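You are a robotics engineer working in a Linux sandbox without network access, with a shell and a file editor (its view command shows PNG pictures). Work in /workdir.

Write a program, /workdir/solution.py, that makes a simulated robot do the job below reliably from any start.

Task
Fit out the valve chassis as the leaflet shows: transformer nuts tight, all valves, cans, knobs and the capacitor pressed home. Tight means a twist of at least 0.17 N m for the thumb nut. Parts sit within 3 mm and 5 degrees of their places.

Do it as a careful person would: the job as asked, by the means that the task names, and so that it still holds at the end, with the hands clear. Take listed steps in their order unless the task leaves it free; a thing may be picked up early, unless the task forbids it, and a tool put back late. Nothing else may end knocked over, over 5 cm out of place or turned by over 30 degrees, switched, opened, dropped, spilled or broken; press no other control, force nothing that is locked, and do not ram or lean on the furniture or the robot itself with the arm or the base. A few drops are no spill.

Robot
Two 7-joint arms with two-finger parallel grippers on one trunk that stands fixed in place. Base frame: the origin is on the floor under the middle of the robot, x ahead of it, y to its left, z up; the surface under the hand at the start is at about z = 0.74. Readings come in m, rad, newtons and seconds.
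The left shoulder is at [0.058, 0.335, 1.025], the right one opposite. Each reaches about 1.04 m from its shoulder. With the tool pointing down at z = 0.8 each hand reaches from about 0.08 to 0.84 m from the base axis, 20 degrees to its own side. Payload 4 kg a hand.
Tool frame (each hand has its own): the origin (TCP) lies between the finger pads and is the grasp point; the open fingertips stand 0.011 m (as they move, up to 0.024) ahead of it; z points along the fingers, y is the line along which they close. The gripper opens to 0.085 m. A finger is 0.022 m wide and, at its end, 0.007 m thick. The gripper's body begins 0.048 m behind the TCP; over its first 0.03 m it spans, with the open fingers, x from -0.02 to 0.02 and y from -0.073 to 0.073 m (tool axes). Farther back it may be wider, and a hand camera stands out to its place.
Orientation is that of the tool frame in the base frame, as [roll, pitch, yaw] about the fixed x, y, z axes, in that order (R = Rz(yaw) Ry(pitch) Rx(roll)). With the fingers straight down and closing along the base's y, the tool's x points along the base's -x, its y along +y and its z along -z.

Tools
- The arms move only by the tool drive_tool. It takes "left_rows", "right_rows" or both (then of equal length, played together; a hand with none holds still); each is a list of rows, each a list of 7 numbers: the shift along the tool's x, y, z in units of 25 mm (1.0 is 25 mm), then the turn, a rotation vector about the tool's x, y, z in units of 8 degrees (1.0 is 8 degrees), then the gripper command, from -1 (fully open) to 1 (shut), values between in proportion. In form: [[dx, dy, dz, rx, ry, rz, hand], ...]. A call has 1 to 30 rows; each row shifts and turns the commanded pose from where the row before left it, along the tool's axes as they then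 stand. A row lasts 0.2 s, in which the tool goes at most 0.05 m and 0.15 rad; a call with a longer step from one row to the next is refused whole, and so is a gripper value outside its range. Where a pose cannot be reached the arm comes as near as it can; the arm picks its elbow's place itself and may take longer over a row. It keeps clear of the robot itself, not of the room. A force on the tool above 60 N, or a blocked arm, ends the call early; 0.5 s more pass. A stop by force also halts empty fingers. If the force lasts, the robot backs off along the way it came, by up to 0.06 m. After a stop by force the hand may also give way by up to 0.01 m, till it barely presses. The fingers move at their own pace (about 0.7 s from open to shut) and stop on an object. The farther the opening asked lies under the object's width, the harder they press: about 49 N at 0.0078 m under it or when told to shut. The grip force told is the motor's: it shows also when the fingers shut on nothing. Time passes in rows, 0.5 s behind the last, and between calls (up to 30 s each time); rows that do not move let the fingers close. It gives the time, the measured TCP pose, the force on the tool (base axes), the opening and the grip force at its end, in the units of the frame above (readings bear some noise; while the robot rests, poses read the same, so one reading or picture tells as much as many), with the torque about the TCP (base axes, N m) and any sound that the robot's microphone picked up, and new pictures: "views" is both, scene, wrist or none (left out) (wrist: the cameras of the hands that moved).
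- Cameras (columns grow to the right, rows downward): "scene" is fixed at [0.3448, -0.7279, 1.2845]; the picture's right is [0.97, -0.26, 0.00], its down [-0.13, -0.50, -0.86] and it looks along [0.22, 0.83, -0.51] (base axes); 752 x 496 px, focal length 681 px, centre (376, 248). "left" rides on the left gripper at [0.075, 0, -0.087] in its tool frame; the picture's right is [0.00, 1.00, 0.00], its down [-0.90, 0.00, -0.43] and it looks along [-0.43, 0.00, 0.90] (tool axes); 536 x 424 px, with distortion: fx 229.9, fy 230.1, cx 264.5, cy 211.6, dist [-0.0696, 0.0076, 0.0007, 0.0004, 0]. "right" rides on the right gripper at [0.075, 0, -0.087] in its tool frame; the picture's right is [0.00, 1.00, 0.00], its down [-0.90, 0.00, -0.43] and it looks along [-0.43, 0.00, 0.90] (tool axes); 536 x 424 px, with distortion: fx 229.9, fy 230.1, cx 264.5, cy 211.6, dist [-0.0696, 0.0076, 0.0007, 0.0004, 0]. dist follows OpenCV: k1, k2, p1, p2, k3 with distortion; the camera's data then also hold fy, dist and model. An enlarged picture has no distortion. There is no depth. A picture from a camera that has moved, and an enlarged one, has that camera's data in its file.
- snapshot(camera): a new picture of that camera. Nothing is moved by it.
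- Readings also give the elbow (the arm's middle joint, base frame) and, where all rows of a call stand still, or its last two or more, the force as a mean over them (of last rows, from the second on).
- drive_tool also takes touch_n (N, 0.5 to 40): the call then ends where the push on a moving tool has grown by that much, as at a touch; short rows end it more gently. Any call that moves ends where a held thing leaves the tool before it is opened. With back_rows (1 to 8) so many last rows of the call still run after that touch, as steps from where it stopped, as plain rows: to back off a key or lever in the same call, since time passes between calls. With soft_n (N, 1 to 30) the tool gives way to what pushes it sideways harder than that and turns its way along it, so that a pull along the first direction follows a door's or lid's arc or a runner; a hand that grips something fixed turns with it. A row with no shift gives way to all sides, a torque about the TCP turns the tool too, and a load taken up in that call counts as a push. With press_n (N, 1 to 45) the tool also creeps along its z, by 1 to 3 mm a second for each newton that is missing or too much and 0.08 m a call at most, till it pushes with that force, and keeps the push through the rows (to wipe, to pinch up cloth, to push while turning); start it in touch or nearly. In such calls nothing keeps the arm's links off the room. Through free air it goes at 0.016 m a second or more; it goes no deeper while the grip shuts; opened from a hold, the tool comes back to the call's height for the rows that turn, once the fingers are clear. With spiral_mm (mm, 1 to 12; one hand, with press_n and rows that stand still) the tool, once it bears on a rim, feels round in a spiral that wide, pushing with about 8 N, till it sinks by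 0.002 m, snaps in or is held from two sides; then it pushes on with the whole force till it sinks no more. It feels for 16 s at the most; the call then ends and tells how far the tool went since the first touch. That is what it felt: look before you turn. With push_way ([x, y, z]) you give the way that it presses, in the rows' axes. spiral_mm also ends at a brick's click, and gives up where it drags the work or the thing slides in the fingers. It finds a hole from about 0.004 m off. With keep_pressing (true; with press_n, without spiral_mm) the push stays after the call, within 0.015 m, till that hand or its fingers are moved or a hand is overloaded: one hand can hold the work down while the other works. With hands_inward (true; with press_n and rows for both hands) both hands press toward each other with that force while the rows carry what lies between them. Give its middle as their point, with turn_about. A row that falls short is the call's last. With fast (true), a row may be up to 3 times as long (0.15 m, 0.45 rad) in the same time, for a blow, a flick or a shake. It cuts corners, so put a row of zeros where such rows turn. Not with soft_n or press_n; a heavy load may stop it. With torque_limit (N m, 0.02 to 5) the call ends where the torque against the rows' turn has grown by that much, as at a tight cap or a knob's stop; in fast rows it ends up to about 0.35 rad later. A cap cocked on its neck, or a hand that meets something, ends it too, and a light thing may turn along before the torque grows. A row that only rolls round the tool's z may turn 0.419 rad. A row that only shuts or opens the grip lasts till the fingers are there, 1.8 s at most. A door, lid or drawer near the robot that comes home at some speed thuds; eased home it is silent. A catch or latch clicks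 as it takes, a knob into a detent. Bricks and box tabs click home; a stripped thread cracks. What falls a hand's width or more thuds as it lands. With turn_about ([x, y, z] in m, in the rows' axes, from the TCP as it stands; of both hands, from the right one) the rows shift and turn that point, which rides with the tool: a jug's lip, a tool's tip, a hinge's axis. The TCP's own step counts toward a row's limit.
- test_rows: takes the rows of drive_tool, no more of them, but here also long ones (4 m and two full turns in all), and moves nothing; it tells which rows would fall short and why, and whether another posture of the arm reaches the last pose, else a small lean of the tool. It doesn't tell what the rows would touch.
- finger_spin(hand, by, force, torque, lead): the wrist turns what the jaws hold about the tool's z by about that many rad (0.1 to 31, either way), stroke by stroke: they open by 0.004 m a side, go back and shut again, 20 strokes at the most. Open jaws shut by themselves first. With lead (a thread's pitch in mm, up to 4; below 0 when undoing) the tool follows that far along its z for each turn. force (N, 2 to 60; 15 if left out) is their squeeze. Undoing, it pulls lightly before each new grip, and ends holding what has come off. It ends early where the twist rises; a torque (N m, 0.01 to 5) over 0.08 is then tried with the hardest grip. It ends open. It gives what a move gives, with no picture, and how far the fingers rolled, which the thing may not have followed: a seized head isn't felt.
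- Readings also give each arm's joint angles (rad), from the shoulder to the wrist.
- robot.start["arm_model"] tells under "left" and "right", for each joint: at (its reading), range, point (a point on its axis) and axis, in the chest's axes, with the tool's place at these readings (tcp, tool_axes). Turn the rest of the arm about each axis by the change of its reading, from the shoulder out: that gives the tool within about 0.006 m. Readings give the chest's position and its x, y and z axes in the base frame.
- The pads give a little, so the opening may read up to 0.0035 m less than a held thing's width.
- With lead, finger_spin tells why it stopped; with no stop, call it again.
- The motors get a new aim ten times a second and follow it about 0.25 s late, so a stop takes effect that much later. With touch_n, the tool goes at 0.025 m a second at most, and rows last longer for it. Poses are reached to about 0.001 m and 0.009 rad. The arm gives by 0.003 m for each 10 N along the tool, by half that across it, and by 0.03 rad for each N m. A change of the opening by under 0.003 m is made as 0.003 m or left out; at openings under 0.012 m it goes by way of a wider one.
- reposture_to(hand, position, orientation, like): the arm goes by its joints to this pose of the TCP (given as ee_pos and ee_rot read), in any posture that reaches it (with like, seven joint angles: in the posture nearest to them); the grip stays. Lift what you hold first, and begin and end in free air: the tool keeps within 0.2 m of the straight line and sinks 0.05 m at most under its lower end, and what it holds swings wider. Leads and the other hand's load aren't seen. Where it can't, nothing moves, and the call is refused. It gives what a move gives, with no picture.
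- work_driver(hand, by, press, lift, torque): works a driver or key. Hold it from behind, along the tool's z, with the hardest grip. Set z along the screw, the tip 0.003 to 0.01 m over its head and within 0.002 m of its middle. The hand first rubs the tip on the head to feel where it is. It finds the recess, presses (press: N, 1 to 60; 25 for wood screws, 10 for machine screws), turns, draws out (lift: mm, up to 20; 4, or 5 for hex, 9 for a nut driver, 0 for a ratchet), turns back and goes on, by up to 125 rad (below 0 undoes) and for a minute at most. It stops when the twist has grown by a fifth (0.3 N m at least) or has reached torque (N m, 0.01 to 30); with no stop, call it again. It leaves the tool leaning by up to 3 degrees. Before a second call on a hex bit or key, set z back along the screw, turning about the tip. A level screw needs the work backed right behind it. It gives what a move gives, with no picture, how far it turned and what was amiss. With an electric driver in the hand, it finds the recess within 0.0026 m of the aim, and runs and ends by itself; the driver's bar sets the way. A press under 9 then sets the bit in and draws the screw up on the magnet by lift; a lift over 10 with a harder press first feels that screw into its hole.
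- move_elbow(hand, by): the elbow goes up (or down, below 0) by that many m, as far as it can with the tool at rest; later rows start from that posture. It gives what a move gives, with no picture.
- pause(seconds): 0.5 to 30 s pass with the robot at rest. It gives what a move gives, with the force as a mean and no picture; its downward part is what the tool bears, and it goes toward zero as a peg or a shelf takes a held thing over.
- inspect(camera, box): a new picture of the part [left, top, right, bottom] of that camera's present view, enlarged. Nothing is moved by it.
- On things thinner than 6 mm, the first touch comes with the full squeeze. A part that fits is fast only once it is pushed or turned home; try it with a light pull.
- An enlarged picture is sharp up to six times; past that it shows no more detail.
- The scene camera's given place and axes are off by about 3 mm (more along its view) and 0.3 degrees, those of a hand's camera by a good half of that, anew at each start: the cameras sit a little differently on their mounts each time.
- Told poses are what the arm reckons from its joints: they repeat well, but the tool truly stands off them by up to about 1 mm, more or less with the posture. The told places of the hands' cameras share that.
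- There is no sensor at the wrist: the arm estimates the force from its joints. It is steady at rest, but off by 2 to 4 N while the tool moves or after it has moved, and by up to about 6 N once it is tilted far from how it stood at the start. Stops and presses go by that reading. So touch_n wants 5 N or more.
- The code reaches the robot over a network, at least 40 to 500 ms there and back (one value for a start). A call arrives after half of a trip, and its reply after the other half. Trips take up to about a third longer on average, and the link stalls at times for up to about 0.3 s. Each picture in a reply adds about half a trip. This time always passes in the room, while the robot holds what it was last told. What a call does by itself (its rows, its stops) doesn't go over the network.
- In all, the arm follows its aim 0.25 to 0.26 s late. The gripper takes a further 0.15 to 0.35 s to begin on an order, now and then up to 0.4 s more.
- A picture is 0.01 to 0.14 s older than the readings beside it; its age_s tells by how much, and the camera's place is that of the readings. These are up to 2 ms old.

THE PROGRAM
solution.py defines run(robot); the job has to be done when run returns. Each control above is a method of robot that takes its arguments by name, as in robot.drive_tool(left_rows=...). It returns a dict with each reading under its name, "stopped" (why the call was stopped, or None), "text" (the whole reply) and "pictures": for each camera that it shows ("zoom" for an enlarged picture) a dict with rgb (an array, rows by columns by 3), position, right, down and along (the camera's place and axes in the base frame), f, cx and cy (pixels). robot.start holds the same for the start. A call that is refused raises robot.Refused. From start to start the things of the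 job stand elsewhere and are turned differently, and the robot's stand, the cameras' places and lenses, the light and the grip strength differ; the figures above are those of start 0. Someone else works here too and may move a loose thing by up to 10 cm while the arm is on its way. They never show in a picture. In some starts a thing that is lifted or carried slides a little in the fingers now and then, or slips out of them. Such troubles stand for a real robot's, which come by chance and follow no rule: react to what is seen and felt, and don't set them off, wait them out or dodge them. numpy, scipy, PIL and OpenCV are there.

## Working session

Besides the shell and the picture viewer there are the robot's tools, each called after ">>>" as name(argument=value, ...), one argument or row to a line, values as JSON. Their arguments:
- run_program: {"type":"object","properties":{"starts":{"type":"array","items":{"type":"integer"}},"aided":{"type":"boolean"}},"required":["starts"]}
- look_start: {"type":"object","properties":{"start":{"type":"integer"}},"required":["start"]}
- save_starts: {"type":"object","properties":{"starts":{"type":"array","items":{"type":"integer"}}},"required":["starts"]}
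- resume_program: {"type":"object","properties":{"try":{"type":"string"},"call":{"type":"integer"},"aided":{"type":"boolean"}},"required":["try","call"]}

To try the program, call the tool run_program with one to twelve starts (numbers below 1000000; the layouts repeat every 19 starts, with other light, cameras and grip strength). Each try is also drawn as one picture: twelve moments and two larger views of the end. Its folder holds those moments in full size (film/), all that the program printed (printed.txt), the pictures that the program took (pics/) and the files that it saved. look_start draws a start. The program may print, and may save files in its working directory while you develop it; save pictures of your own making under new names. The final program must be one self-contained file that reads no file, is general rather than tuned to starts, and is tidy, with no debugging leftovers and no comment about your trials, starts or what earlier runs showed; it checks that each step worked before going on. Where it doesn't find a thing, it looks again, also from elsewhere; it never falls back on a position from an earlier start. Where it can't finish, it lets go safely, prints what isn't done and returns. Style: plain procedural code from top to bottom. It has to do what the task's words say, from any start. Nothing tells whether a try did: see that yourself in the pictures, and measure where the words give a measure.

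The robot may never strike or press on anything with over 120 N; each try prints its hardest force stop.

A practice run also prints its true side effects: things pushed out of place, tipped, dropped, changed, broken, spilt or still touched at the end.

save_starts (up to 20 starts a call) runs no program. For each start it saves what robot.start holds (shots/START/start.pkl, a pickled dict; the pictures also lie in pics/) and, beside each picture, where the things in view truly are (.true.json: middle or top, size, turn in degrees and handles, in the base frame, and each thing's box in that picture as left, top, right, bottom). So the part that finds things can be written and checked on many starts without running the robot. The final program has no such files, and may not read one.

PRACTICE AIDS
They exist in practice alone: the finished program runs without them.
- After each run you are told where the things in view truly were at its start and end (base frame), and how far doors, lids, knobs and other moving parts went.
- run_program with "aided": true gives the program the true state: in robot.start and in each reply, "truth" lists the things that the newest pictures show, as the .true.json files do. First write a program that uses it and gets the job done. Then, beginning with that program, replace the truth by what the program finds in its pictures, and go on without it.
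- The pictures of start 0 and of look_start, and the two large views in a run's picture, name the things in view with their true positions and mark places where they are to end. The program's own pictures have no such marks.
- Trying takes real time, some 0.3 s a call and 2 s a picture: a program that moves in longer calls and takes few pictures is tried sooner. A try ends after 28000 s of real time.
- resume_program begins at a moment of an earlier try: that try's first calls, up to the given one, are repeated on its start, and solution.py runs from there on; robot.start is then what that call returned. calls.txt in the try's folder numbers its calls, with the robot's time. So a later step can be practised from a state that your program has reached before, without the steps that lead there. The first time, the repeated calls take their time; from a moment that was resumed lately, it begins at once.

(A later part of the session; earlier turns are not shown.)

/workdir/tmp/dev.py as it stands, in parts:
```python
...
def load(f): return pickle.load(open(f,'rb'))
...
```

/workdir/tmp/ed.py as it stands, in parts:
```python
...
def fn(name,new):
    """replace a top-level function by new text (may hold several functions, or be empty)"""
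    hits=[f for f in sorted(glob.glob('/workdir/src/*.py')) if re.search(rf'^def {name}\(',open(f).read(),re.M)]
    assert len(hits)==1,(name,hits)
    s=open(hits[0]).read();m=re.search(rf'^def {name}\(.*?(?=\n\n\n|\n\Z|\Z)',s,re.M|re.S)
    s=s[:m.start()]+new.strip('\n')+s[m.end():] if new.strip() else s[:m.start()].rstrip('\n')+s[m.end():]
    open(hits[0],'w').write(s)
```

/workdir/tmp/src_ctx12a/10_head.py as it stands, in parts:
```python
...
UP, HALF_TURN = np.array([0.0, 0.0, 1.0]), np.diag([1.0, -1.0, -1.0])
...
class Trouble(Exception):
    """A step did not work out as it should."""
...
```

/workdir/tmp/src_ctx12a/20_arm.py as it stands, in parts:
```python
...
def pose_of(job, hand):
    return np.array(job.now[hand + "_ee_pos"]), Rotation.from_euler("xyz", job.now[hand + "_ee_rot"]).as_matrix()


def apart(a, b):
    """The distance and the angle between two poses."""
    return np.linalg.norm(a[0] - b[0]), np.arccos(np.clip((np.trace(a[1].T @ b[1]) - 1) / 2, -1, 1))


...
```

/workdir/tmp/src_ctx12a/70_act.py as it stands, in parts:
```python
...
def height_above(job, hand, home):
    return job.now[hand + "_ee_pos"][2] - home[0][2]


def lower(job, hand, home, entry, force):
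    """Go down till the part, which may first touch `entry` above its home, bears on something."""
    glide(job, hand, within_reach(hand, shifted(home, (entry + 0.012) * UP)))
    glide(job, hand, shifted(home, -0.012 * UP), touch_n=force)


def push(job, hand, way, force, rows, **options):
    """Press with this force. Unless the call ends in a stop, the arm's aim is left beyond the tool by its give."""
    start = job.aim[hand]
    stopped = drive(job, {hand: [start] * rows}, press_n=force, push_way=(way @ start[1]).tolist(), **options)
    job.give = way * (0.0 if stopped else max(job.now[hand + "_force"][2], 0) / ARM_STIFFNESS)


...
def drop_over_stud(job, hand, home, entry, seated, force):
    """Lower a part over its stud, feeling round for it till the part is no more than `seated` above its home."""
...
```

```bash
cd /workdir && cat tmp/nuts.py; python3 tmp/nuts.py 17 | tr '|' '\n' | grep S | head -60; grep -h "drop_over_stud>push" runs/0[123]*/log.txt | sed -e 's/ J\[[^]]*\]//g' -e "s/'stopped in row.*//" -e "s/{'press_n': 10, 'spiral_mm': 3}//" -e "s/'the [a-z]* tool went since the first touch'//" -e 's/STOP .*{/STOP {/' | cut -c1-200 | tail -60
```

```text
import re,glob,os,sys
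import numpy as np
for d in sorted(glob.glob('/workdir/runs/0*')):
    n=d.split('/')[-1]
    if int(n[:3])<int(sys.argv[1]) or not os.path.exists(d+'/log.txt'): continue
    out=[]
    for l in open(d+'/log.txt'):
        m=re.match(r'  home \[(.*?)\]',l)
        if m: home=np.array(m[1].split(),float)
        if 'set_nut_on>' in l and 'tighten' not in l and ('touch_n' in l or 'spiral' in l):
            p=np.array(re.search(r'[LR] \[(.*?)\]',l)[1].split(),float); out.append(('S' if 'spiral' in l else ' ')+f'{1000*(p[2]-home[2]):.1f}')
        if 'did not run down' in l: out.append('FAIL')
    if out: print(n[4:],''.join(out),end=' | ')
 start60  9.6S5.2 6.1 
 start61  5.9 10.5S5.7 
 start73  10.1S5.6 5.9 
 start109  10.6S5.7 5.9 
 start100  6.0 9.6S6.4 
 start104  8.7FAIL 10.9S5.7 
 start105  5.8 10.9S5.5 
 start106  6.3 9.3S4.0 
 start95  5.4 9.6S5.2 
 start104  -0.2FAIL 9.0S5.6 10.9S11.0 11.1S10.8 10.8S11.0 5.6 
 start107  5.6 8.9S5.8 
 start108  9.8S5.5 9.1S4.2 
 start117  9.0S4.2 
 start120  10.8S2.7FAIL 5.7 4.5FAIL 
 start121  2.7FAIL 11.0S2.8FAIL 17.0S16.6 16.7S16.5 16.3S16.0 10.7S5.6 
 start121  5.6 10.9S5.2 
 start207  5.8 10.9S5.2 
 start218  11.0S5.0 6.0 
 start334  5.7 10.8S4.6 
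 start340  5.4 10.8S5.6 
 start342  6.2 10.6S10.1 11.0S4.3FAIL 13.0S8.1 
60 108.9 screw_on_nut>drop_over_stud>push drive 3  L [0.6751 0.1012 0.8506] F[-0.9, 0.8, -0.1] w0.0245 g48.2 STOP {: [0.0, 0.0006, -0.0045], 
83 165.1 seat_transformer>drop_over_stud>push drive 3  L [0.6406 0.1198 0.8167] F[0.4, -0.2, -4.5] w0.0519 g58.1 STOP {: [0.0001, -0.0031, -0.0451], 'stops so far': 1, 
60 130.4 set_nut_on>drop_over_stud>push drive 3  L [0.6747 0.1015 0.8506] F[0.0, 0.0, 0.4] w0.0232 g59.6 STOP {: [0.0008, 0.0003, -0.0045], 
79 350.2 set_nut_on>drop_over_stud>push drive 3  L [0.5487 0.1487 0.8503] F[-0.6, -0.4, 1.0] w0.0228 g53.5 STOP {: [-0.0017, 0.0008, -0.0048], 
61 150.5 set_nut_on>drop_over_stud>push drive 3  L [0.3726 0.1948 0.8512] F[-1.3, 0.3, 0.6] w0.0243 g49.0 STOP {: [-0.0011, 0.0001, 0.0001], 
47 108.0 seat_transformer>drop_over_stud>push drive 3  L [0.3923 0.1424 0.8165] F[0.4, -0.3, -4.8] w0.0522 g61.0 STOP {: [-0.0005, 0.0015, -0.0449], 
61 133.9 set_nut_on>drop_over_stud>push drive 3  L [0.388  0.1202 0.8516] F[0.5, -0.2, -0.7] w0.0231 g61.5 STOP {: [-0.0008, 0.0007, -0.0034], 
78 335.7 set_nut_on>drop_over_stud>push drive 3  L [0.4279 0.0899 0.8519] F[0.8, -1.6, 2.2] w0.0232 g54.5 STOP {: [-0.0006, 0.0011, -0.0037], 
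225 431.6 set_nut_on>drop_over_stud>push drive 3  L [0.5737 0.213  0.8537] F[-0.1, 0.2, 0.8] w0.0241 g51.8 STOP {: [-0.0002, -0.0001, -0.0037], 
81 355.7 set_nut_on>drop_over_stud>push drive 3  L [0.3557 0.0722 0.8503] F[0.8, 1.1, 0.5] w0.0248 g46.8 STOP {: [-0.0005, 0.0005, -0.0039], 
107 408.6 set_nut_on>drop_over_stud>push drive 3  L [0.5265 0.2346 0.8485] F[1.3, 2.4, 9.5] w0.0228 g62.5  {: [-0.0003, 0.0001, -0.0005]}
47 125.6 seat_transformer>drop_over_stud>push drive 3  L [0.4153 0.1861 0.8153] F[-1.3, 5.3, -1.0] w0.0521 g44.5  {: [-0.0011, -0.0015, -0.0016]}
81 364.1 set_nut_on>drop_over_stud>push drive 3  L [0.4256 0.2052 0.8505] F[0.3, 0.4, 1.4] w0.0232 g44.2 STOP {: [0.0002, -0.0009, 0.0], 
211 791.0 set_nut_on>drop_over_stud>push drive 3  L [0.5723 0.2133 0.855 ] F[1.3, 0.7, 0.9] w0.0245 g51.3 STOP {: [-0.0008, 0.0001, -0.0001], 
291 1137.2 set_nut_on>drop_over_stud>push drive 3  L [0.6245 0.2013 0.856 ] F[3.5, 1.7, 3.8] w0.0248 g51.4  {: [-0.0005, -0.0041, 0.0]}
295 1157.7 set_nut_on>drop_over_stud>push drive 3  L [0.6222 0.2049 0.8558] F[-0.2, -3.2, 5.6] w0.0248 g51.5  {: [-0.0033, -0.0008, 0.0]}
299 1178.4 set_nut_on>drop_over_stud>push drive 3  L [0.6249 0.2016 0.856 ] F[0.4, 0.9, 3.9] w0.0248 g51.5  {: [-0.0006, -0.0036, 0.0]}
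78 340.9 set_nut_on>drop_over_stud>push drive 3  L [0.6827 0.0848 0.852 ] F[0.4, 1.2, 0.4] w0.0248 g58.0 STOP {: [-0.0003, 0.0002, -0.0003], 
60 128.3 set_nut_on>drop_over_stud>push drive 3  L [0.5876 0.1089 0.8517] F[2.0, -0.9, 1.5] w0.0232 g44.8 STOP {: [-0.0012, 0.0013, -0.0043], 
79 347.7 set_nut_on>drop_over_stud>push drive 3  L [0.6402 0.1083 0.8498] F[-1.3, 1.2, 6.8] w0.0229 g44.8  {: [-0.0011, 0.0005, -0.0007]}
126 269.9 set_nut_on>drop_over_stud>push drive 3  L [0.677  0.1006 0.8497] F[1.2, -0.8, 1.4] w0.0232 g62.3 STOP {: [-0.0003, 0.0, -0.0001], 
128 270.2 set_nut_on>drop_over_stud>push drive 3  L [0.4108 0.0294 0.8487] F[0.2, 0.7, 1.7] w0.0231 g52.8 STOP {: [0.0003, 0.0021, -0.0081], 
83 196.7 seat_transformer>drop_over_stud>push drive 3  L [0.4076 0.219  0.816 ] F[-0.7, -0.1, -4.8] w0.052 g50.5 STOP {: [0.0003, 0.0013, -0.042], 
323 662.6 set_nut_on>drop_over_stud>push drive 3  R [0.4073 0.197  0.8478] F[0.3, 1.5, 1.6] w0.0232 g52.3 STOP {: [0.0007, 0.0018, -0.0003], 'stops so far': '1, the hardest at 60 N', 
370 954.6 set_nut_on>drop_over_stud>push drive 3  L [0.4042 0.193  0.8653] F[2.6, -1.9, 8.6] w0.0232 g51.5  {: [-0.0026, -0.0008, 0.0], 'stops so far': '1, the hardest at 60 N'}
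374 975.4 set_nut_on>drop_over_stud>push drive 3  L [0.4051 0.192  0.8652] F[4.6, -1.6, 10.1] w0.0232 g51.9  {: [-0.0018, -0.0015, 0.0], 'stops so far': '1, the hardest at 60 N'}
378 995.9 set_nut_on>drop_over_stud>push drive 3  L [0.407  0.19   0.8647] F[3.6, 2.1, 7.1] w0.0232 g51.3  {: [0.0003, -0.0035, -0.0005], 'stops so far': '1, the hardest at 60 N'}
461 1168.7 set_nut_on>drop_over_stud>push drive 3  R [0.407  0.1934 0.851 ] F[0.6, 1.3, 2.0] w0.0228 g52.5 STOP {: [0.0011, -0.0029, -0.0052], 'stops so far': '1, the hardest at 60 N', 
289 780.0 set_nut_on>drop_over_stud>push drive 3  L [0.4085 0.247  0.8501] F[0.9, 0.5, 1.0] w0.0232 g51.5 STOP {: [0.0, 0.0, -0.0002], 
48 141.2 seat_transformer>drop_over_stud>push drive 3  L [0.3658 0.2169 0.8156] F[4.2, -0.5, -0.1] w0.052 g55.4  {: [-0.0021, 0.0017, -0.0005]}
86 362.6 set_nut_on>drop_over_stud>push drive 3  L [0.6409 0.0943 0.8503] F[-0.3, -1.6, 7.8] w0.0228 g57.4  {: [0.0003, -0.0001, -0.0006]}
61 123.1 set_nut_on>drop_over_stud>push drive 3  L [0.5761 0.2113 0.8508] F[0.6, 0.5, -0.5] w0.0231 g46.0 STOP {: [0.0003, 0.0, -0.0009], 
80 318.8 set_nut_on>drop_over_stud>push drive 3  L [0.5291 0.2344 0.8498] F[0.1, 0.8, 2.4] w0.0231 g58.7 STOP {: [0.0013, 0.0016, -0.006], 
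49 109.6 seat_transformer>drop_over_stud>push drive 3  L [0.6375 0.1225 0.8064] F[1.4, 0.1, -5.4] w0.072 g49.1 STOP {: [-0.0021, 0.0017, -0.0451], 
89 347.9 set_nut_on>drop_over_stud>push drive 3  L [0.6413 0.0951 0.8498] F[0.5, -1.4, 2.7] w0.0244 g48.6 STOP {: [0.0016, -0.002, -0.0051], 
80 331.5 set_nut_on>drop_over_stud>push drive 3  L [0.4239 0.2056 0.854 ] F[6.8, -3.1, 7.8] w0.0233 g50.7  {: [-0.0004, -0.0002, -0.0004]}
84 349.6 set_nut_on>drop_over_stud>push drive 3  L [0.4281 0.2008 0.8482] F[1.4, -1.3, 0.5] w0.0233 g50.7 STOP {: [0.0037, -0.0041, -0.007], 
134 553.4 set_nut_on>drop_over_stud>push drive 3  R [0.4186 0.2127 0.8539] F[0.6, 1.9, -1.4] w0.0247 g51.0 STOP {: [0.0003, 0.0031, -0.005], 'stops so far': '1, the hardest at 60 N', 
```

```bash
cd /workdir
cat tmp/ed.py; python3 - <<'E'
exec(open('/workdir/tmp/ed.py').read())
fn('drop_over_stud','''def drop_over_stud(job, hand, home, entry, seated, force):
    """Lower a part over its stud, and feel round for the stud if the part stops more than `seated` above its home.

    A part that has slid down in the jaws stays higher, but once on the stud it no longer wanders with the spiral."""
    lower(job, hand, home, entry, force)
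    if height_above(job, hand, home) > seated:
        touching = pose_of(job, hand)
        push(job, hand, -UP, 10, 3, spiral_mm=3)
        wandered = not job.now["stopped"] and apart(touching, pose_of(job, hand))[0] > 0.0016
        if height_above(job, hand, home) > seated + (0.002 if wandered else 0.006):
            raise Trouble(f"the {job.hold[hand].kind} does not go over its stud")
''')
E
grep -n -A14 "^def drop_over_stud" src/70_act.py
```

```text
import re,glob
def sub(old,new,count=1):
    hits=[f for f in sorted(glob.glob('/workdir/src/*.py')) if old in open(f).read()]
    assert len(hits)==1,(old,hits)
    s=open(hits[0]).read();assert count==0 or s.count(old)==count,(old,s.count(old));open(hits[0],'w').write(s.replace(old,new))
def fn(name,new):
    """replace a top-level function by new text (may hold several functions, or be empty)"""
    hits=[f for f in sorted(glob.glob('/workdir/src/*.py')) if re.search(rf'^def {name}\(',open(f).read(),re.M)]
    assert len(hits)==1,(name,hits)
    s=open(hits[0]).read();m=re.search(rf'^def {name}\(.*?(?=\n\n\n|\n\Z|\Z)',s,re.M|re.S)
    s=s[:m.start()]+new.strip('\n')+s[m.end():] if new.strip() else s[:m.start()].rstrip('\n')+s[m.end():]
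    open(hits[0],'w').write(s)
173:def drop_over_stud(job, hand, home, entry, seated, force):
174-    """Lower a part over its stud, and feel round for the stud if the part stops more than `seated` above its home.
175-
176-    A part that has slid down in the jaws stays higher, but once on the stud it no longer wanders with the spiral."""
177-    lower(job, hand, home, entry, force)
178-    if height_above(job, hand, home) > seated:
179-        touching = pose_of(job, hand)
180-        push(job, hand, -UP, 10, 3, spiral_mm=3)
181-        wandered = not job.now["stopped"] and apart(touching, pose_of(job, hand))[0] > 0.0016
182-        if height_above(job, hand, home) > seated + (0.002 if wandered else 0.006):
183-            raise Trouble(f"the {job.hold[hand].kind} does not go over its stud")
184-
185-
186-def seat_transformer(job, hand, home):
187-    drop_over_stud(job, hand, home, 0.046, 0.012, 12)
```

View /workdir/runs/037_start341/film.png

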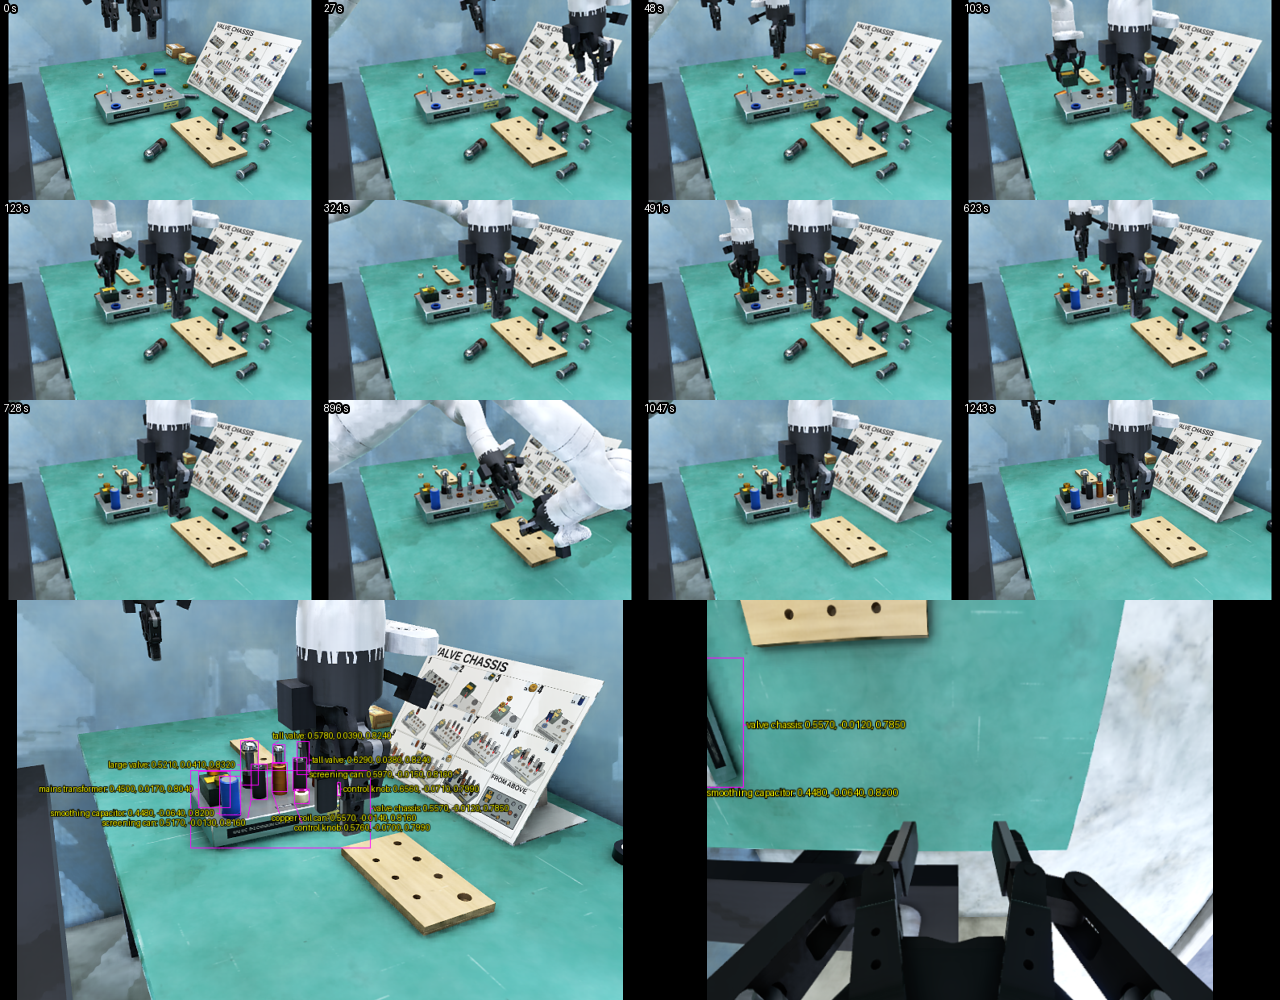

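```bash
cd /workdir && python3 - <<'E'
import pickle,glob
for f in sorted(glob.glob('runs/037_start341/truth*.pkl'))[-4:]:
    t=pickle.load(open(f,'rb'))
    print(f,[ (x.get('name'),x.get('middle')) for x in t if 'tall' in str(x.get('name'))])
E
cat src/50_look.py src/60_plan.py
```

```text
runs/037_start341/truth438.pkl [('tall valve', None), ('tall valve', None), ('tall valve', None)]
runs/037_start341/truth444.pkl [('tall valve', None), ('tall valve', None), ('tall valve', None)]
runs/037_start341/truth455.pkl [('tall valve', None), ('tall valve', None), ('tall valve', None)]
runs/037_start341/truth461.pkl [('tall valve', None), ('tall valve', None), ('tall valve', None)]


# ---------------------------------------------------------------- looking

def look(job, hand, point, zoom=2.0):
    """An enlarged picture round a point."""
    position, axes = pose_of(job, hand)
    local = ((point - position) @ axes - CAMERA_AT) @ CAMERA_AXES
    half = np.round(PICTURE_SIZE / 2 / zoom)
    middle = np.round(np.clip(local[:2] / local[2] * FOCAL + PICTURE_SIZE / 2, half, PICTURE_SIZE - half))
    reply = job.robot.inspect(camera=hand, box=np.r_[middle - half, middle + half].astype(int).tolist())
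    return make_view(reply["pictures"]["zoom"], hand, job.mount[hand])


def viewpoint(hand, spot, distance, roll=0.0):
    """A pose from which the hand's camera sees a spot past the fingers, as nearly from above as the arm allows."""
    outward = unit((spot - SHOULDER[hand]) * [1, 1, 0])
    poses = []
    for lean in np.radians([0, -7, 7, -14, 14, 21, 28, 35]):
        axes = turn(lean * np.cross(outward, UP)) @ tool_axes(yawed(roll) @ outward, -UP)
        poses.append((spot - axes @ (distance * unit([-0.12, 0, 1]) + CAMERA_AT), axes))
    return min(poses, key=lambda pose: max(strain(hand, pose), 0.8))


def sweep(job):
    """Pictures of the whole bench, taken with both hands, from other spots each time."""
    ahead, aside = [(0, 0), (0.04, -0.06), (-0.03, 0.04)][job.sweeps % 3]
    job.sweeps += 1
    views = []
    for i, y in enumerate((0.55, 0.35, 0.15)):
        for x in (0.42, 0.62, 0.82)[::(-1) ** i]:
            spots = {"left": np.array([x + ahead, min(y + aside, 0.55), TABLE]),
                     "right": np.array([x + ahead, y + aside - 0.6, TABLE])}
            travel(job, {hand: viewpoint(hand, spots[hand], 0.36) for hand in HANDS}, LOOK_SLACK)
            views += [look(job, hand, spots[hand]) for hand in HANDS]
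    return views


def calibration_views(job):
    """The chassis seen by each hand with its wrist rolled both ways, which shows how the camera sits."""
    views = []
    for hand in HANDS:
        spots = [spot_on(job.chassis, x, 0, PLATE) for x in (-40, 40)]
        spot = min(spots, key=lambda spot: np.linalg.norm(spot - SHOULDER[hand]))
        for roll in (1.9, -1.9):
            send(job, hand, viewpoint(hand, spot, 0.27, roll), LOOK_SLACK)
            views.append(look(job, hand, spot))
    return views


def survey(job):
    """Find the chassis, what stands round it and all loose parts anew."""
    job.opening = dict.fromkeys(HANDS, 0.06)
    views = sweep(job)
    locate_chassis(job, views)
    find_bench(job, views)
    if not job.calibrated:
        views += calibration_views(job)
        for reach in (0.008, 0.003):
            job.calibrated = fit_chassis(job, views, reach, calibrate=True) > 15
    for kind in RACK_HOLES:
        found = find_large(views, kind, SHAPES[kind].length, fixtures(job))
        if found.fit > 0.5:
            tops = views_of(views, found, fixtures(job), 3, 900, 0.14)
            job.furniture.append(refine(tops, found, 0.006, (1, 0.5, 0.25)))
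    job.loose = find_parts(job, views)


def find_chassis_again(job, hand):
    """Look with the free hand all round the place where the chassis was last seen."""
    spots = [spot_on(job.chassis, x, 0, PLATE) for x in (-110, 0, 110)]
    views = []
    for spot in spots:
        send(job, hand, viewpoint(hand, spot, 0.36), LOOK_SLACK)
        views.append(look(job, hand, spot))
    locate_chassis(job, views)


def look_closely(job, hand, part):
    """Check a part from near by, and correct its place and its turn. Gives the picture."""
    view = look(job, hand, part.centre)
    known = fixtures(job) + [other for other in job.loose if other is not part]
    tops = views_of([view], part, known, 1, 1500, 0.14)
    found = right_way_up(view, known, refine(tops, part, 0.015, (9, 5, 3, 1.5, 0.7) if has_heading(part) else ()))
    in_place = np.linalg.norm(found.centre - part.centre) < 0.006
    if found.fit < (0.3 if in_place else 0.45) - 0.12 * on_chassis(job, part) - 0.08 * times_missed(job, part):
        job.ghosts.append(part)
        raise Trouble(f"the {part.kind} is no longer where it was")
    found = refine(tops, right_way_round([view], known, found), 0.005, (1.5, 0.7) if has_heading(found) else ())
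    part.centre, part.axes = found.centre, found.axes
    return view


def look_at_end(job, hand, can):
    """Find out which end of a lying can or flat part is its base, by a slanting look at the end that shows best."""
    model, solids, options = SHAPES[can.kind], obstacles(job, can), []
    for way, aside in product((can, flipped(can)), (0, -0.3, 0.3, -0.6, 0.6)):
        axis = way.axes[:, 2]
        sight, end = unit(0.5 * axis + aside * np.cross(UP, axis) - UP), can.centre - axis * model.length / 2
        hidden = max(0.008 - clearance(end - np.linspace(0.002, 0.15, 30)[:, None] * sight, solids), 0)
        for angle, back in product(np.radians(np.arange(0, 360, 30)), (0.15, 0.45)):
            axes = tool_axes(heading(angle), sight) @ turn([0, back, 0])
            pose = end - 0.24 * sight - axes @ CAMERA_AT, axes
            cost = 10 * strain(hand, pose) ** 4 + 1000 * hidden + abs(aside) + apart(job.aim[hand], pose)[1]
            options.append((cost, pose, way))
    options.sort(key=lambda option: option[0])
    _, pose, way = next((option for option in options if room_at(solids, [option[1]], FULL_OPEN) > 0.02), options[0])
    can.axes = way.axes
    send(job, hand, pose, LOOK_SLACK)
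    view = look_closely(job, hand, can)
    if can.kind in CANS and is_lying(can) and not base_shows(view, can):
        swap_ends(can)


# ---------------------------------------------------------------- choosing grasps

def hold_of(part, pose):
    """A part's place in the frame of the tool that takes it. The jaws centre it and turn it square to themselves."""
    position, axes = pose
    own = axes.T @ part.axes
    if part.kind != "transformer" and abs(own[1, 2]) < 0.5:
        own = tool_axes(np.cross([0, 1, 0], own[:, 2]), own[:, 2])
    across = own[:, np.abs(own[1]).argmax()]
    squaring = turn(swing(across, np.round(across[1]) * np.array([0, 1, 0])))
    return thing(part.kind, (part.centre - position) @ axes * [1, 0, 1], squaring @ own)


def carrying(hold, centre, axes):
    """The tool pose that puts a held part at this place."""
    tool = axes @ hold.axes.T
    return centre - tool @ hold.centre, tool


def carried(hold, pose):
    return thing(hold.kind, pose[0] + pose[1] @ hold.centre, pose[1] @ hold.axes)


def tipped(hold):
    """How a held part stands when the tool leans as far as it may toward righting it."""
    leaning = [tool_axes(heading(0), -UP) @ turn([0, lean, 0]) @ hold.axes for lean in (-np.pi / 4, np.pi / 4)]
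    return max(leaning, key=lambda axes: axes[2, 2])


def grip_lines(part):
    """Where the jaws can close on a part: a cost, the point between them, their direction and the width there."""
    model, axis = SHAPES[part.kind], part.axes[:, 2]
    if part.kind == "transformer":
        return [(2.0 * (half > 0.03), part.centre, sign * way, 2 * half)
                for half, way in zip(solids_of(part)[0][2], part.axes.T) if abs(way[2]) < 0.5 for sign in (1, -1)]
    if not is_lying(part):
        point = part.centre + UP * (model.length / 2 - model.dome - 0.003)
        return [(0.0, point, heading(angle), 2 * model.radius) for angle in np.radians(np.arange(0, 360, 20))]
    across = np.cross(UP, axis)
    near_base = model.length / 2 if part.kind in FLAT_PARTS else max(model.length - model.dome - 0.041, 0.01)
    places = [(0.0, near_base), (0.7, near_base + 0.007), (1.0, max(near_base - 0.012, 0.009)),
              (1.2, model.length / 2), (1.5, model.length - model.dome - 0.008)]
    lines = [(cost, part.centre + (place - model.length / 2) * axis, sign * across, 2 * model.radius)
             for (cost, place), sign in product(places, (1, -1))]
    if model.length < FULL_OPEN - 0.008:
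        for aside, skew, sign in product((0, -0.004, 0.004, -0.007, 0.007), (0, -0.2, 0.2), (1, -1)):
            cost = 3.0 + 200 * abs(aside) + 8 * abs(skew)
            lines.append((cost, part.centre + aside * across, sign * yawed(skew) @ axis, model.length))
    return lines


def grasps(job, part):
    """The ways to take a part that keep the fingertips off what it rests on, the plainest first."""
    floor, ways = floor_at(job, part.centre), []
    for cost, point, closing, width in grip_lines(part):
        round_across = is_lying(part) and part.kind != "transformer" and abs(closing @ part.axes[:, 2]) < 0.5
        rolls = (0, -12, 12, -22, 22) if round_across else (0,)
        upright = tool_axes(np.cross(UP, closing), -UP)
        for roll, pitch, slack in product(rolls, (0, -15, 15, -30, 30, -45, 45), (0.014, 0.007)):
            axes = upright @ turn([np.radians(roll), 0, 0]) @ turn([0, np.radians(pitch), 0])
            opening = min(width + slack, FULL_OPEN)
            droop = 0.011 * abs(axes[2, 0]) + (opening / 2 + 0.008) * abs(axes[2, 1])
            deep = min((point[2] - floor - 0.0015 - droop) / -axes[2, 2], 0.015 if is_lying(part) else 0.022)
            for depth, shallow in ((deep, 0.0), (0.004 if is_lying(part) else 0.6 * deep, 1.0)):
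                if 0.003 <= depth <= deep:
                    pose = point + axes[:, 2] * (depth - tip_ahead(width)), axes
                    failures = sum(alike(pose, failed, 0.006, 0.15) for failed in job.failed_grasps)
                    total = cost + abs(pitch) / 25 + abs(roll) / 8 + shallow + (slack < 0.01) + 3 * failures
                    ways.append(SimpleNamespace(cost=total, pose=pose, opening=opening, width=width))
    return sorted(ways, key=lambda way: way.cost)


def crowding(room):
    return np.inf if room < 0.0015 else 4 * max(0.0, 1 - room / 0.006)


def effort(job, hand, *poses):
    """A cost for poses near the arm's limits, or near one that it has failed to reach."""
    load = strain(hand, *poses)
    failures = sum(alike(pose, goal, 0.05, 0.3) for pose in poses for goal in job.unreached)
    return np.inf if load > 1 else 2 * load + 2 * (load > 0.96) + 3 * failures


def overreach(hand, pose, kind):
    """A cost for holding a part so far out that the arm would sag under it."""
    return 150 * apart(pose, within_reach(hand, pose, kind))[0]


def hover_rise(job, kind, place):
    """How far above its place a part has to be to pass over all that stands on the chassis."""
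    highest = max([91] + [z + 500 * SHAPES[other].length for other, (_, _, z) in job.fitted])
    return (highest + 16 - place[2]) / 1000 + SHAPES[kind].length / 2


def best_placing(job, hand, hold, place):
    """The best turn, about the upright, in which a held part can be brought home; and its cost."""
    best = np.inf, None
    if hold.axes[2, 2] > (-0.999 if hold.kind == "nut" else -0.85 if hold.kind == "transformer" else -0.88):
        return best
    solids, rise = obstacles(job), hover_rise(job, hold.kind, place)
    opening = 2 * SHAPES[hold.kind].radius + 0.008 if abs(hold.axes[1, 1]) < 0.5 or hold.kind != "transformer" else 0.08
    for angle in np.radians(np.arange(0, 360, 180 if hold.kind == "transformer" else 15)):
        pose = carrying(hold, spot_on(job.chassis, *place), job.chassis.axes @ yawed(angle))
        above = shifted(pose, (rise - 0.01) * UP)
        cost = effort(job, hand, pose, above) + overreach(hand, above, hold.kind) + 0.2 * abs(posture(hand, pose)[2])
        if cost < best[0]:
            lowest = shifted(pose, 0.006 * UP) if hold.kind == "nut" else pose
            cost += crowding(clearance(hand_points(lowest, opening), solids) - 0.001)
            best = min(best, (cost, angle), key=lambda option: option[0])
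    return best


def best_receiving(job, hand, kind, taken, place):
    """The best hold from above, on a part whose lower `taken` metres lie in the other hand; and its cost."""
    model, best = SHAPES[kind], (np.inf, None)
    shaft, pads = model.length - model.dome, UP * (tip_ahead(2 * model.radius) - 0.008)
    for lean, grip in product(np.radians([0, -8, 8, -16, 16, -24, 24]), (0.026, 0.018)):
        tips = max(shaft - grip, taken + 0.011 * abs(np.sin(lean)))
        held = shaft - tips
        cost = 10 * abs(lean) + 120 * (0.026 - held)
        if cost < best[0] and held > 0.008:
            axes = turn([0, np.pi + lean, 0])
            hold = thing(kind, pads + axes[:, 2] * (model.length / 2 - tips - 0.008), axes)
            best = min(best, (cost + best_placing(job, hand, hold, place)[0], hold), key=lambda option: option[0])
    return best


def onward(job, hand, hold, place, memo):
    """What can follow a grasp: its cost, and the hold for the other hand if the part is to be handed over."""
    slope, model = hold.axes[2, 2], SHAPES[hold.kind]
    if hold.kind not in FLAT_PARTS and -0.05 < slope < 0.75 and abs(hold.axes[1, 2]) < 0.5:
        crossing = model.length / 2 - hold.centre[0] / hold.axes[0, 2]
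        key = hand, round(crossing + 0.015 + 0.01 * slope, 3)
        if key not in memo:
            memo[key] = best_receiving(job, OTHER[hand], hold.kind, key[1], place)
        return 1 + memo[key][0], memo[key][1]
    key = hand, *np.round(hold.centre, 3), *np.round(hold.axes.ravel(), 2)
    if key not in memo:
        memo[key] = best_placing(job, hand, hold, place)[0]
    return memo[key], None


def solids_round(job, part):
    """The solids near a part, but for the one that it rests on."""
    floor = floor_at(job, part.centre)
    return [solid for solid in obstacles(job, part)
            if clearance(part.centre[None], [solid]) < 0.25 and abs(solid[0][2] + solid[2][-1] - floor) > 0.001]


def plan_pick(job, part, place):
    """The best hand and grasp for a part. Where none leads on to `place`, the part is to be put aside first."""
    solids, best, memo = solids_round(job, part), SimpleNamespace(cost=np.inf), {}
    for way in grasps(job, part):
        for hand in HANDS if way.cost < best.cost else ():
            hover, lifted = backed_off(way.pose, 0.065), shifted(way.pose, 0.025 * UP)
            distance, angle = apart(job.aim[hand], hover)
            cost = way.cost + effort(job, hand, way.pose, hover, lifted) + overreach(hand, lifted, part.kind)
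            cost += min(8 * distance + 4 * angle, 1.0) + 0.1 * angle
            if cost < best.cost:
                hold = hold_of(part, way.pose)
                further, receiving = onward(job, hand, hold, place, memo) if place else (np.inf, None)
                cost += min(further, DETOUR) + (10 - 10 * tipped(hold)[2, 2] if capsized(part) else 0)
            if cost < best.cost:
                cost += crowding(clearance(hand_points(way.pose, way.opening), solids))
            if cost < best.cost:
                best = SimpleNamespace(cost=cost, part=part, hand=hand, way=way, hover=hover, hold=hold,
                                       receiving=receiving, aside=further > DETOUR)
    return best


def plan_nudge(job, part):
    """A hand, a pose with its shut fingertips on top of a part, and the shift that gives the part most room."""
    model, solids = SHAPES[part.kind], solids_round(job, part)
    core = part.centre + np.linspace(-0.4, 0.4, 5)[:, None] * model.length * part.axes[:, 2]
    shifts = [0.035 * heading(angle) for angle in np.radians(np.arange(0, 360, 15))]
    shift = max(shifts, key=lambda shift: sum(clearance(core + share * shift, solids) for share in (0.15, 0.4, 0.8)))
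    top, options = part.centre + UP * half_height(part.kind, part.axes), []
    for hand, angle, pitch in product(HANDS, np.radians(np.arange(0, 360, 20)), np.radians([0, -20, 20, -40, 40])):
        axes = tool_axes(heading(angle), -UP) @ turn([0, pitch, 0])
        pose = top - axes @ lowest_tip(axes), axes
        poses = [pose, shifted(pose, shift), shifted(pose, 0.06 * UP)]
        cost = effort(job, hand, *poses) + 3 * abs(pitch) + abs(unit(shift) @ axes[:, 1])
        options.append((cost + crowding(room_at(solids, poses, 0.0)) if cost < np.inf else cost, hand, pose))
    cost, hand, pose = min(options, key=lambda option: option[0])
    if cost == np.inf:
        raise Trouble(f"the fingers can't get at the {part.kind}")
    return hand, pose, shift


def plan_handover(job, giver, receiving):
    """Poses for both hands, in a V low over the free bench, and the pose from which the taking hand comes in."""
    hold, taker, solids, options = job.hold[giver], OTHER[giver], obstacles(job), []
    rise = np.pi / 4 - np.arcsin(hold.axes[2, 2]) / 2
    pointing = np.array([0, SIDE[taker] * np.cos(rise), np.sin(rise)])
    axes = tool_axes(np.cross([1.0, 0, 0], pointing), pointing)
    opening, beyond_top = 2 * SHAPES[hold.kind].radius + 0.028, (SHAPES[hold.kind].dome + 0.05) * pointing
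    for x, y, z in product((0.37, 0.43, 0.49, 0.55, 0.61), np.arange(-0.35, 0.31, 0.05), (0.82, 0.86, 0.9, 0.95)):
        centre = np.array([x, y, z])
        giving = min((carrying(hold, centre, axes @ yawed(angle)) for angle in (0, np.pi)),
                     key=lambda pose: pose[1][2, 2])
        taking = max((carrying(receiving, centre, axes @ yawed(angle)) for angle in (np.pi / 2, -np.pi / 2)),
                     key=lambda pose: pose[1][0, 0])
        off_chassis = clearance(np.array([[x, y, TABLE + 0.01]]), solids_of(job.chassis)[:1])
        cost = effort(job, giver, giving) + effort(job, taker, taking, shifted(taking, beyond_top)) + 10 * z
        cost += 25 * max(0.1 - off_chassis, 0) + 10 * max(0.43 - x, 0) + 2 * np.linalg.norm(centre - job.aim[giver][0])
        options.append((cost, giving, taking))
    for cost, giving, taking in sorted(options, key=lambda option: option[0]):
        waiting = shifted(taking, beyond_top)
        if cost < np.inf and room_at(solids, [giving, backed_off(giving, 0.06), taking, waiting], opening) > 0.02:
            return giving, taking, waiting
    raise Trouble("there is no room to hand the part over")


def plan_aside(job, hand, pickers):
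    """A pose that sets the held part down in the open, in easy reach of one of the `pickers`."""
    hold, solids, options = job.hold[hand], obstacles(job), []
    height, size = TABLE + half_height(hold.kind, hold.rest), np.linalg.norm(SHAPES[hold.kind].points, axis=2).max()
    for x, y in product(np.arange(0.34, 0.72, 0.03), np.arange(-0.42, 0.55, 0.03)):
        centre = np.array([x, y, height])
        free = clearance(np.array([[x, y, TABLE + 0.01]]), solids) - size
        stretch = min(abs(np.linalg.norm((centre - SHOULDER[picker])[:2]) - 0.51) for picker in pickers)
        cost = 100 * max(0.05 - free, 0) + 100 * max(stretch - 0.15, 0) + 2 * np.linalg.norm(centre - job.aim[hand][0])
        for angle in np.radians(np.arange(0, 360, 45)) if free > 0.015 else ():
            pose = carrying(hold, centre, yawed(angle) @ hold.rest)
            turning = 0.2 * apart(job.aim[hand], pose)[1]
            options.append((cost + effort(job, hand, pose, shifted(pose, 0.05 * UP)) + turning, pose))
    opening = min(job.now[hand + "_width"] + 0.014, FULL_OPEN)
    for cost, pose in sorted(options, key=lambda option: option[0]):
        if cost < np.inf and clearance(hand_points(pose, opening), solids) > 0.008:
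            return pose
    raise Trouble("there is no room to put the part down")


def pickers_for(job, kind, place):
    """The hands that can take a part from a handy spot and get it to its place."""
    if kind in FLAT_PARTS:
        axes = turn([0, np.pi, 0]) @ yawed(np.pi / 2 * (kind == "transformer"))
        hold = thing(kind, UP * (0.0255 - SHAPES[kind].length / 2), axes)
        costs = {hand: best_placing(job, hand, hold, place)[0] for hand in HANDS}
    else:
        costs = {hand: best_receiving(job, OTHER[hand], kind, 0.025, place)[0] for hand in HANDS}
    return [hand for hand in HANDS if costs[hand] <= min(costs.values()) + 2]
```

```bash
cd /workdir && python3 - <<'E'
import pickle,glob
t=pickle.load(open('runs/037_start341/truth461.pkl','rb'))
print([x for x in t if 'tall' in str(x.get('name'))])
E
grep -o "'heard': '[^']*'" runs/037*/log.txt | cut -d: -f3- | sort | uniq -c; grep -H "'heard': '[^']*\(pop\|thud\|crack\)" runs/03[2-7]*/log.txt | sed -e 's/ J\[[^]]*\]//g' | cut -c1-230
```

```text
[{'name': 'tall valve', 'centre': [0.678, 0.037, 0.824], 'size': [0.022, 0.022, 0.073], 'yaw': -112.0, 'tilt': 1, 'foot_top_z': [0.787, 0.86]}, {'name': 'tall valve', 'centre': [0.629, 0.038, 0.824], 'size': [0.022, 0.022, 0.073], 'yaw': -99.0, 'tilt': 0, 'foot_top_z': [0.787, 0.86]}, {'name': 'tall valve', 'centre': [0.578, 0.039, 0.824], 'size': [0.022, 0.022, 0.073], 'yaw': -72.0, 'tilt': 1, 'foot_top_z': [0.787, 0.86]}]
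    180  'snap'
runs/032_start300/log.txt:451 1312.6 withdraw drive 7  R [0.5881 0.0879 0.9599] F[-0.1, -1.0, 0.9] w0.0345 g0.0  {'heard': 'pop', 'stops so far': 1}
runs/032_start309/log.txt:385 1090.5 press_home>press_harder>let_go>set_grip drive 1  R [0.491  0.1756 0.8144] F[0.9, -1.1, 2.6] w0.0343 g0.3  {'heard': 'pop'}
```

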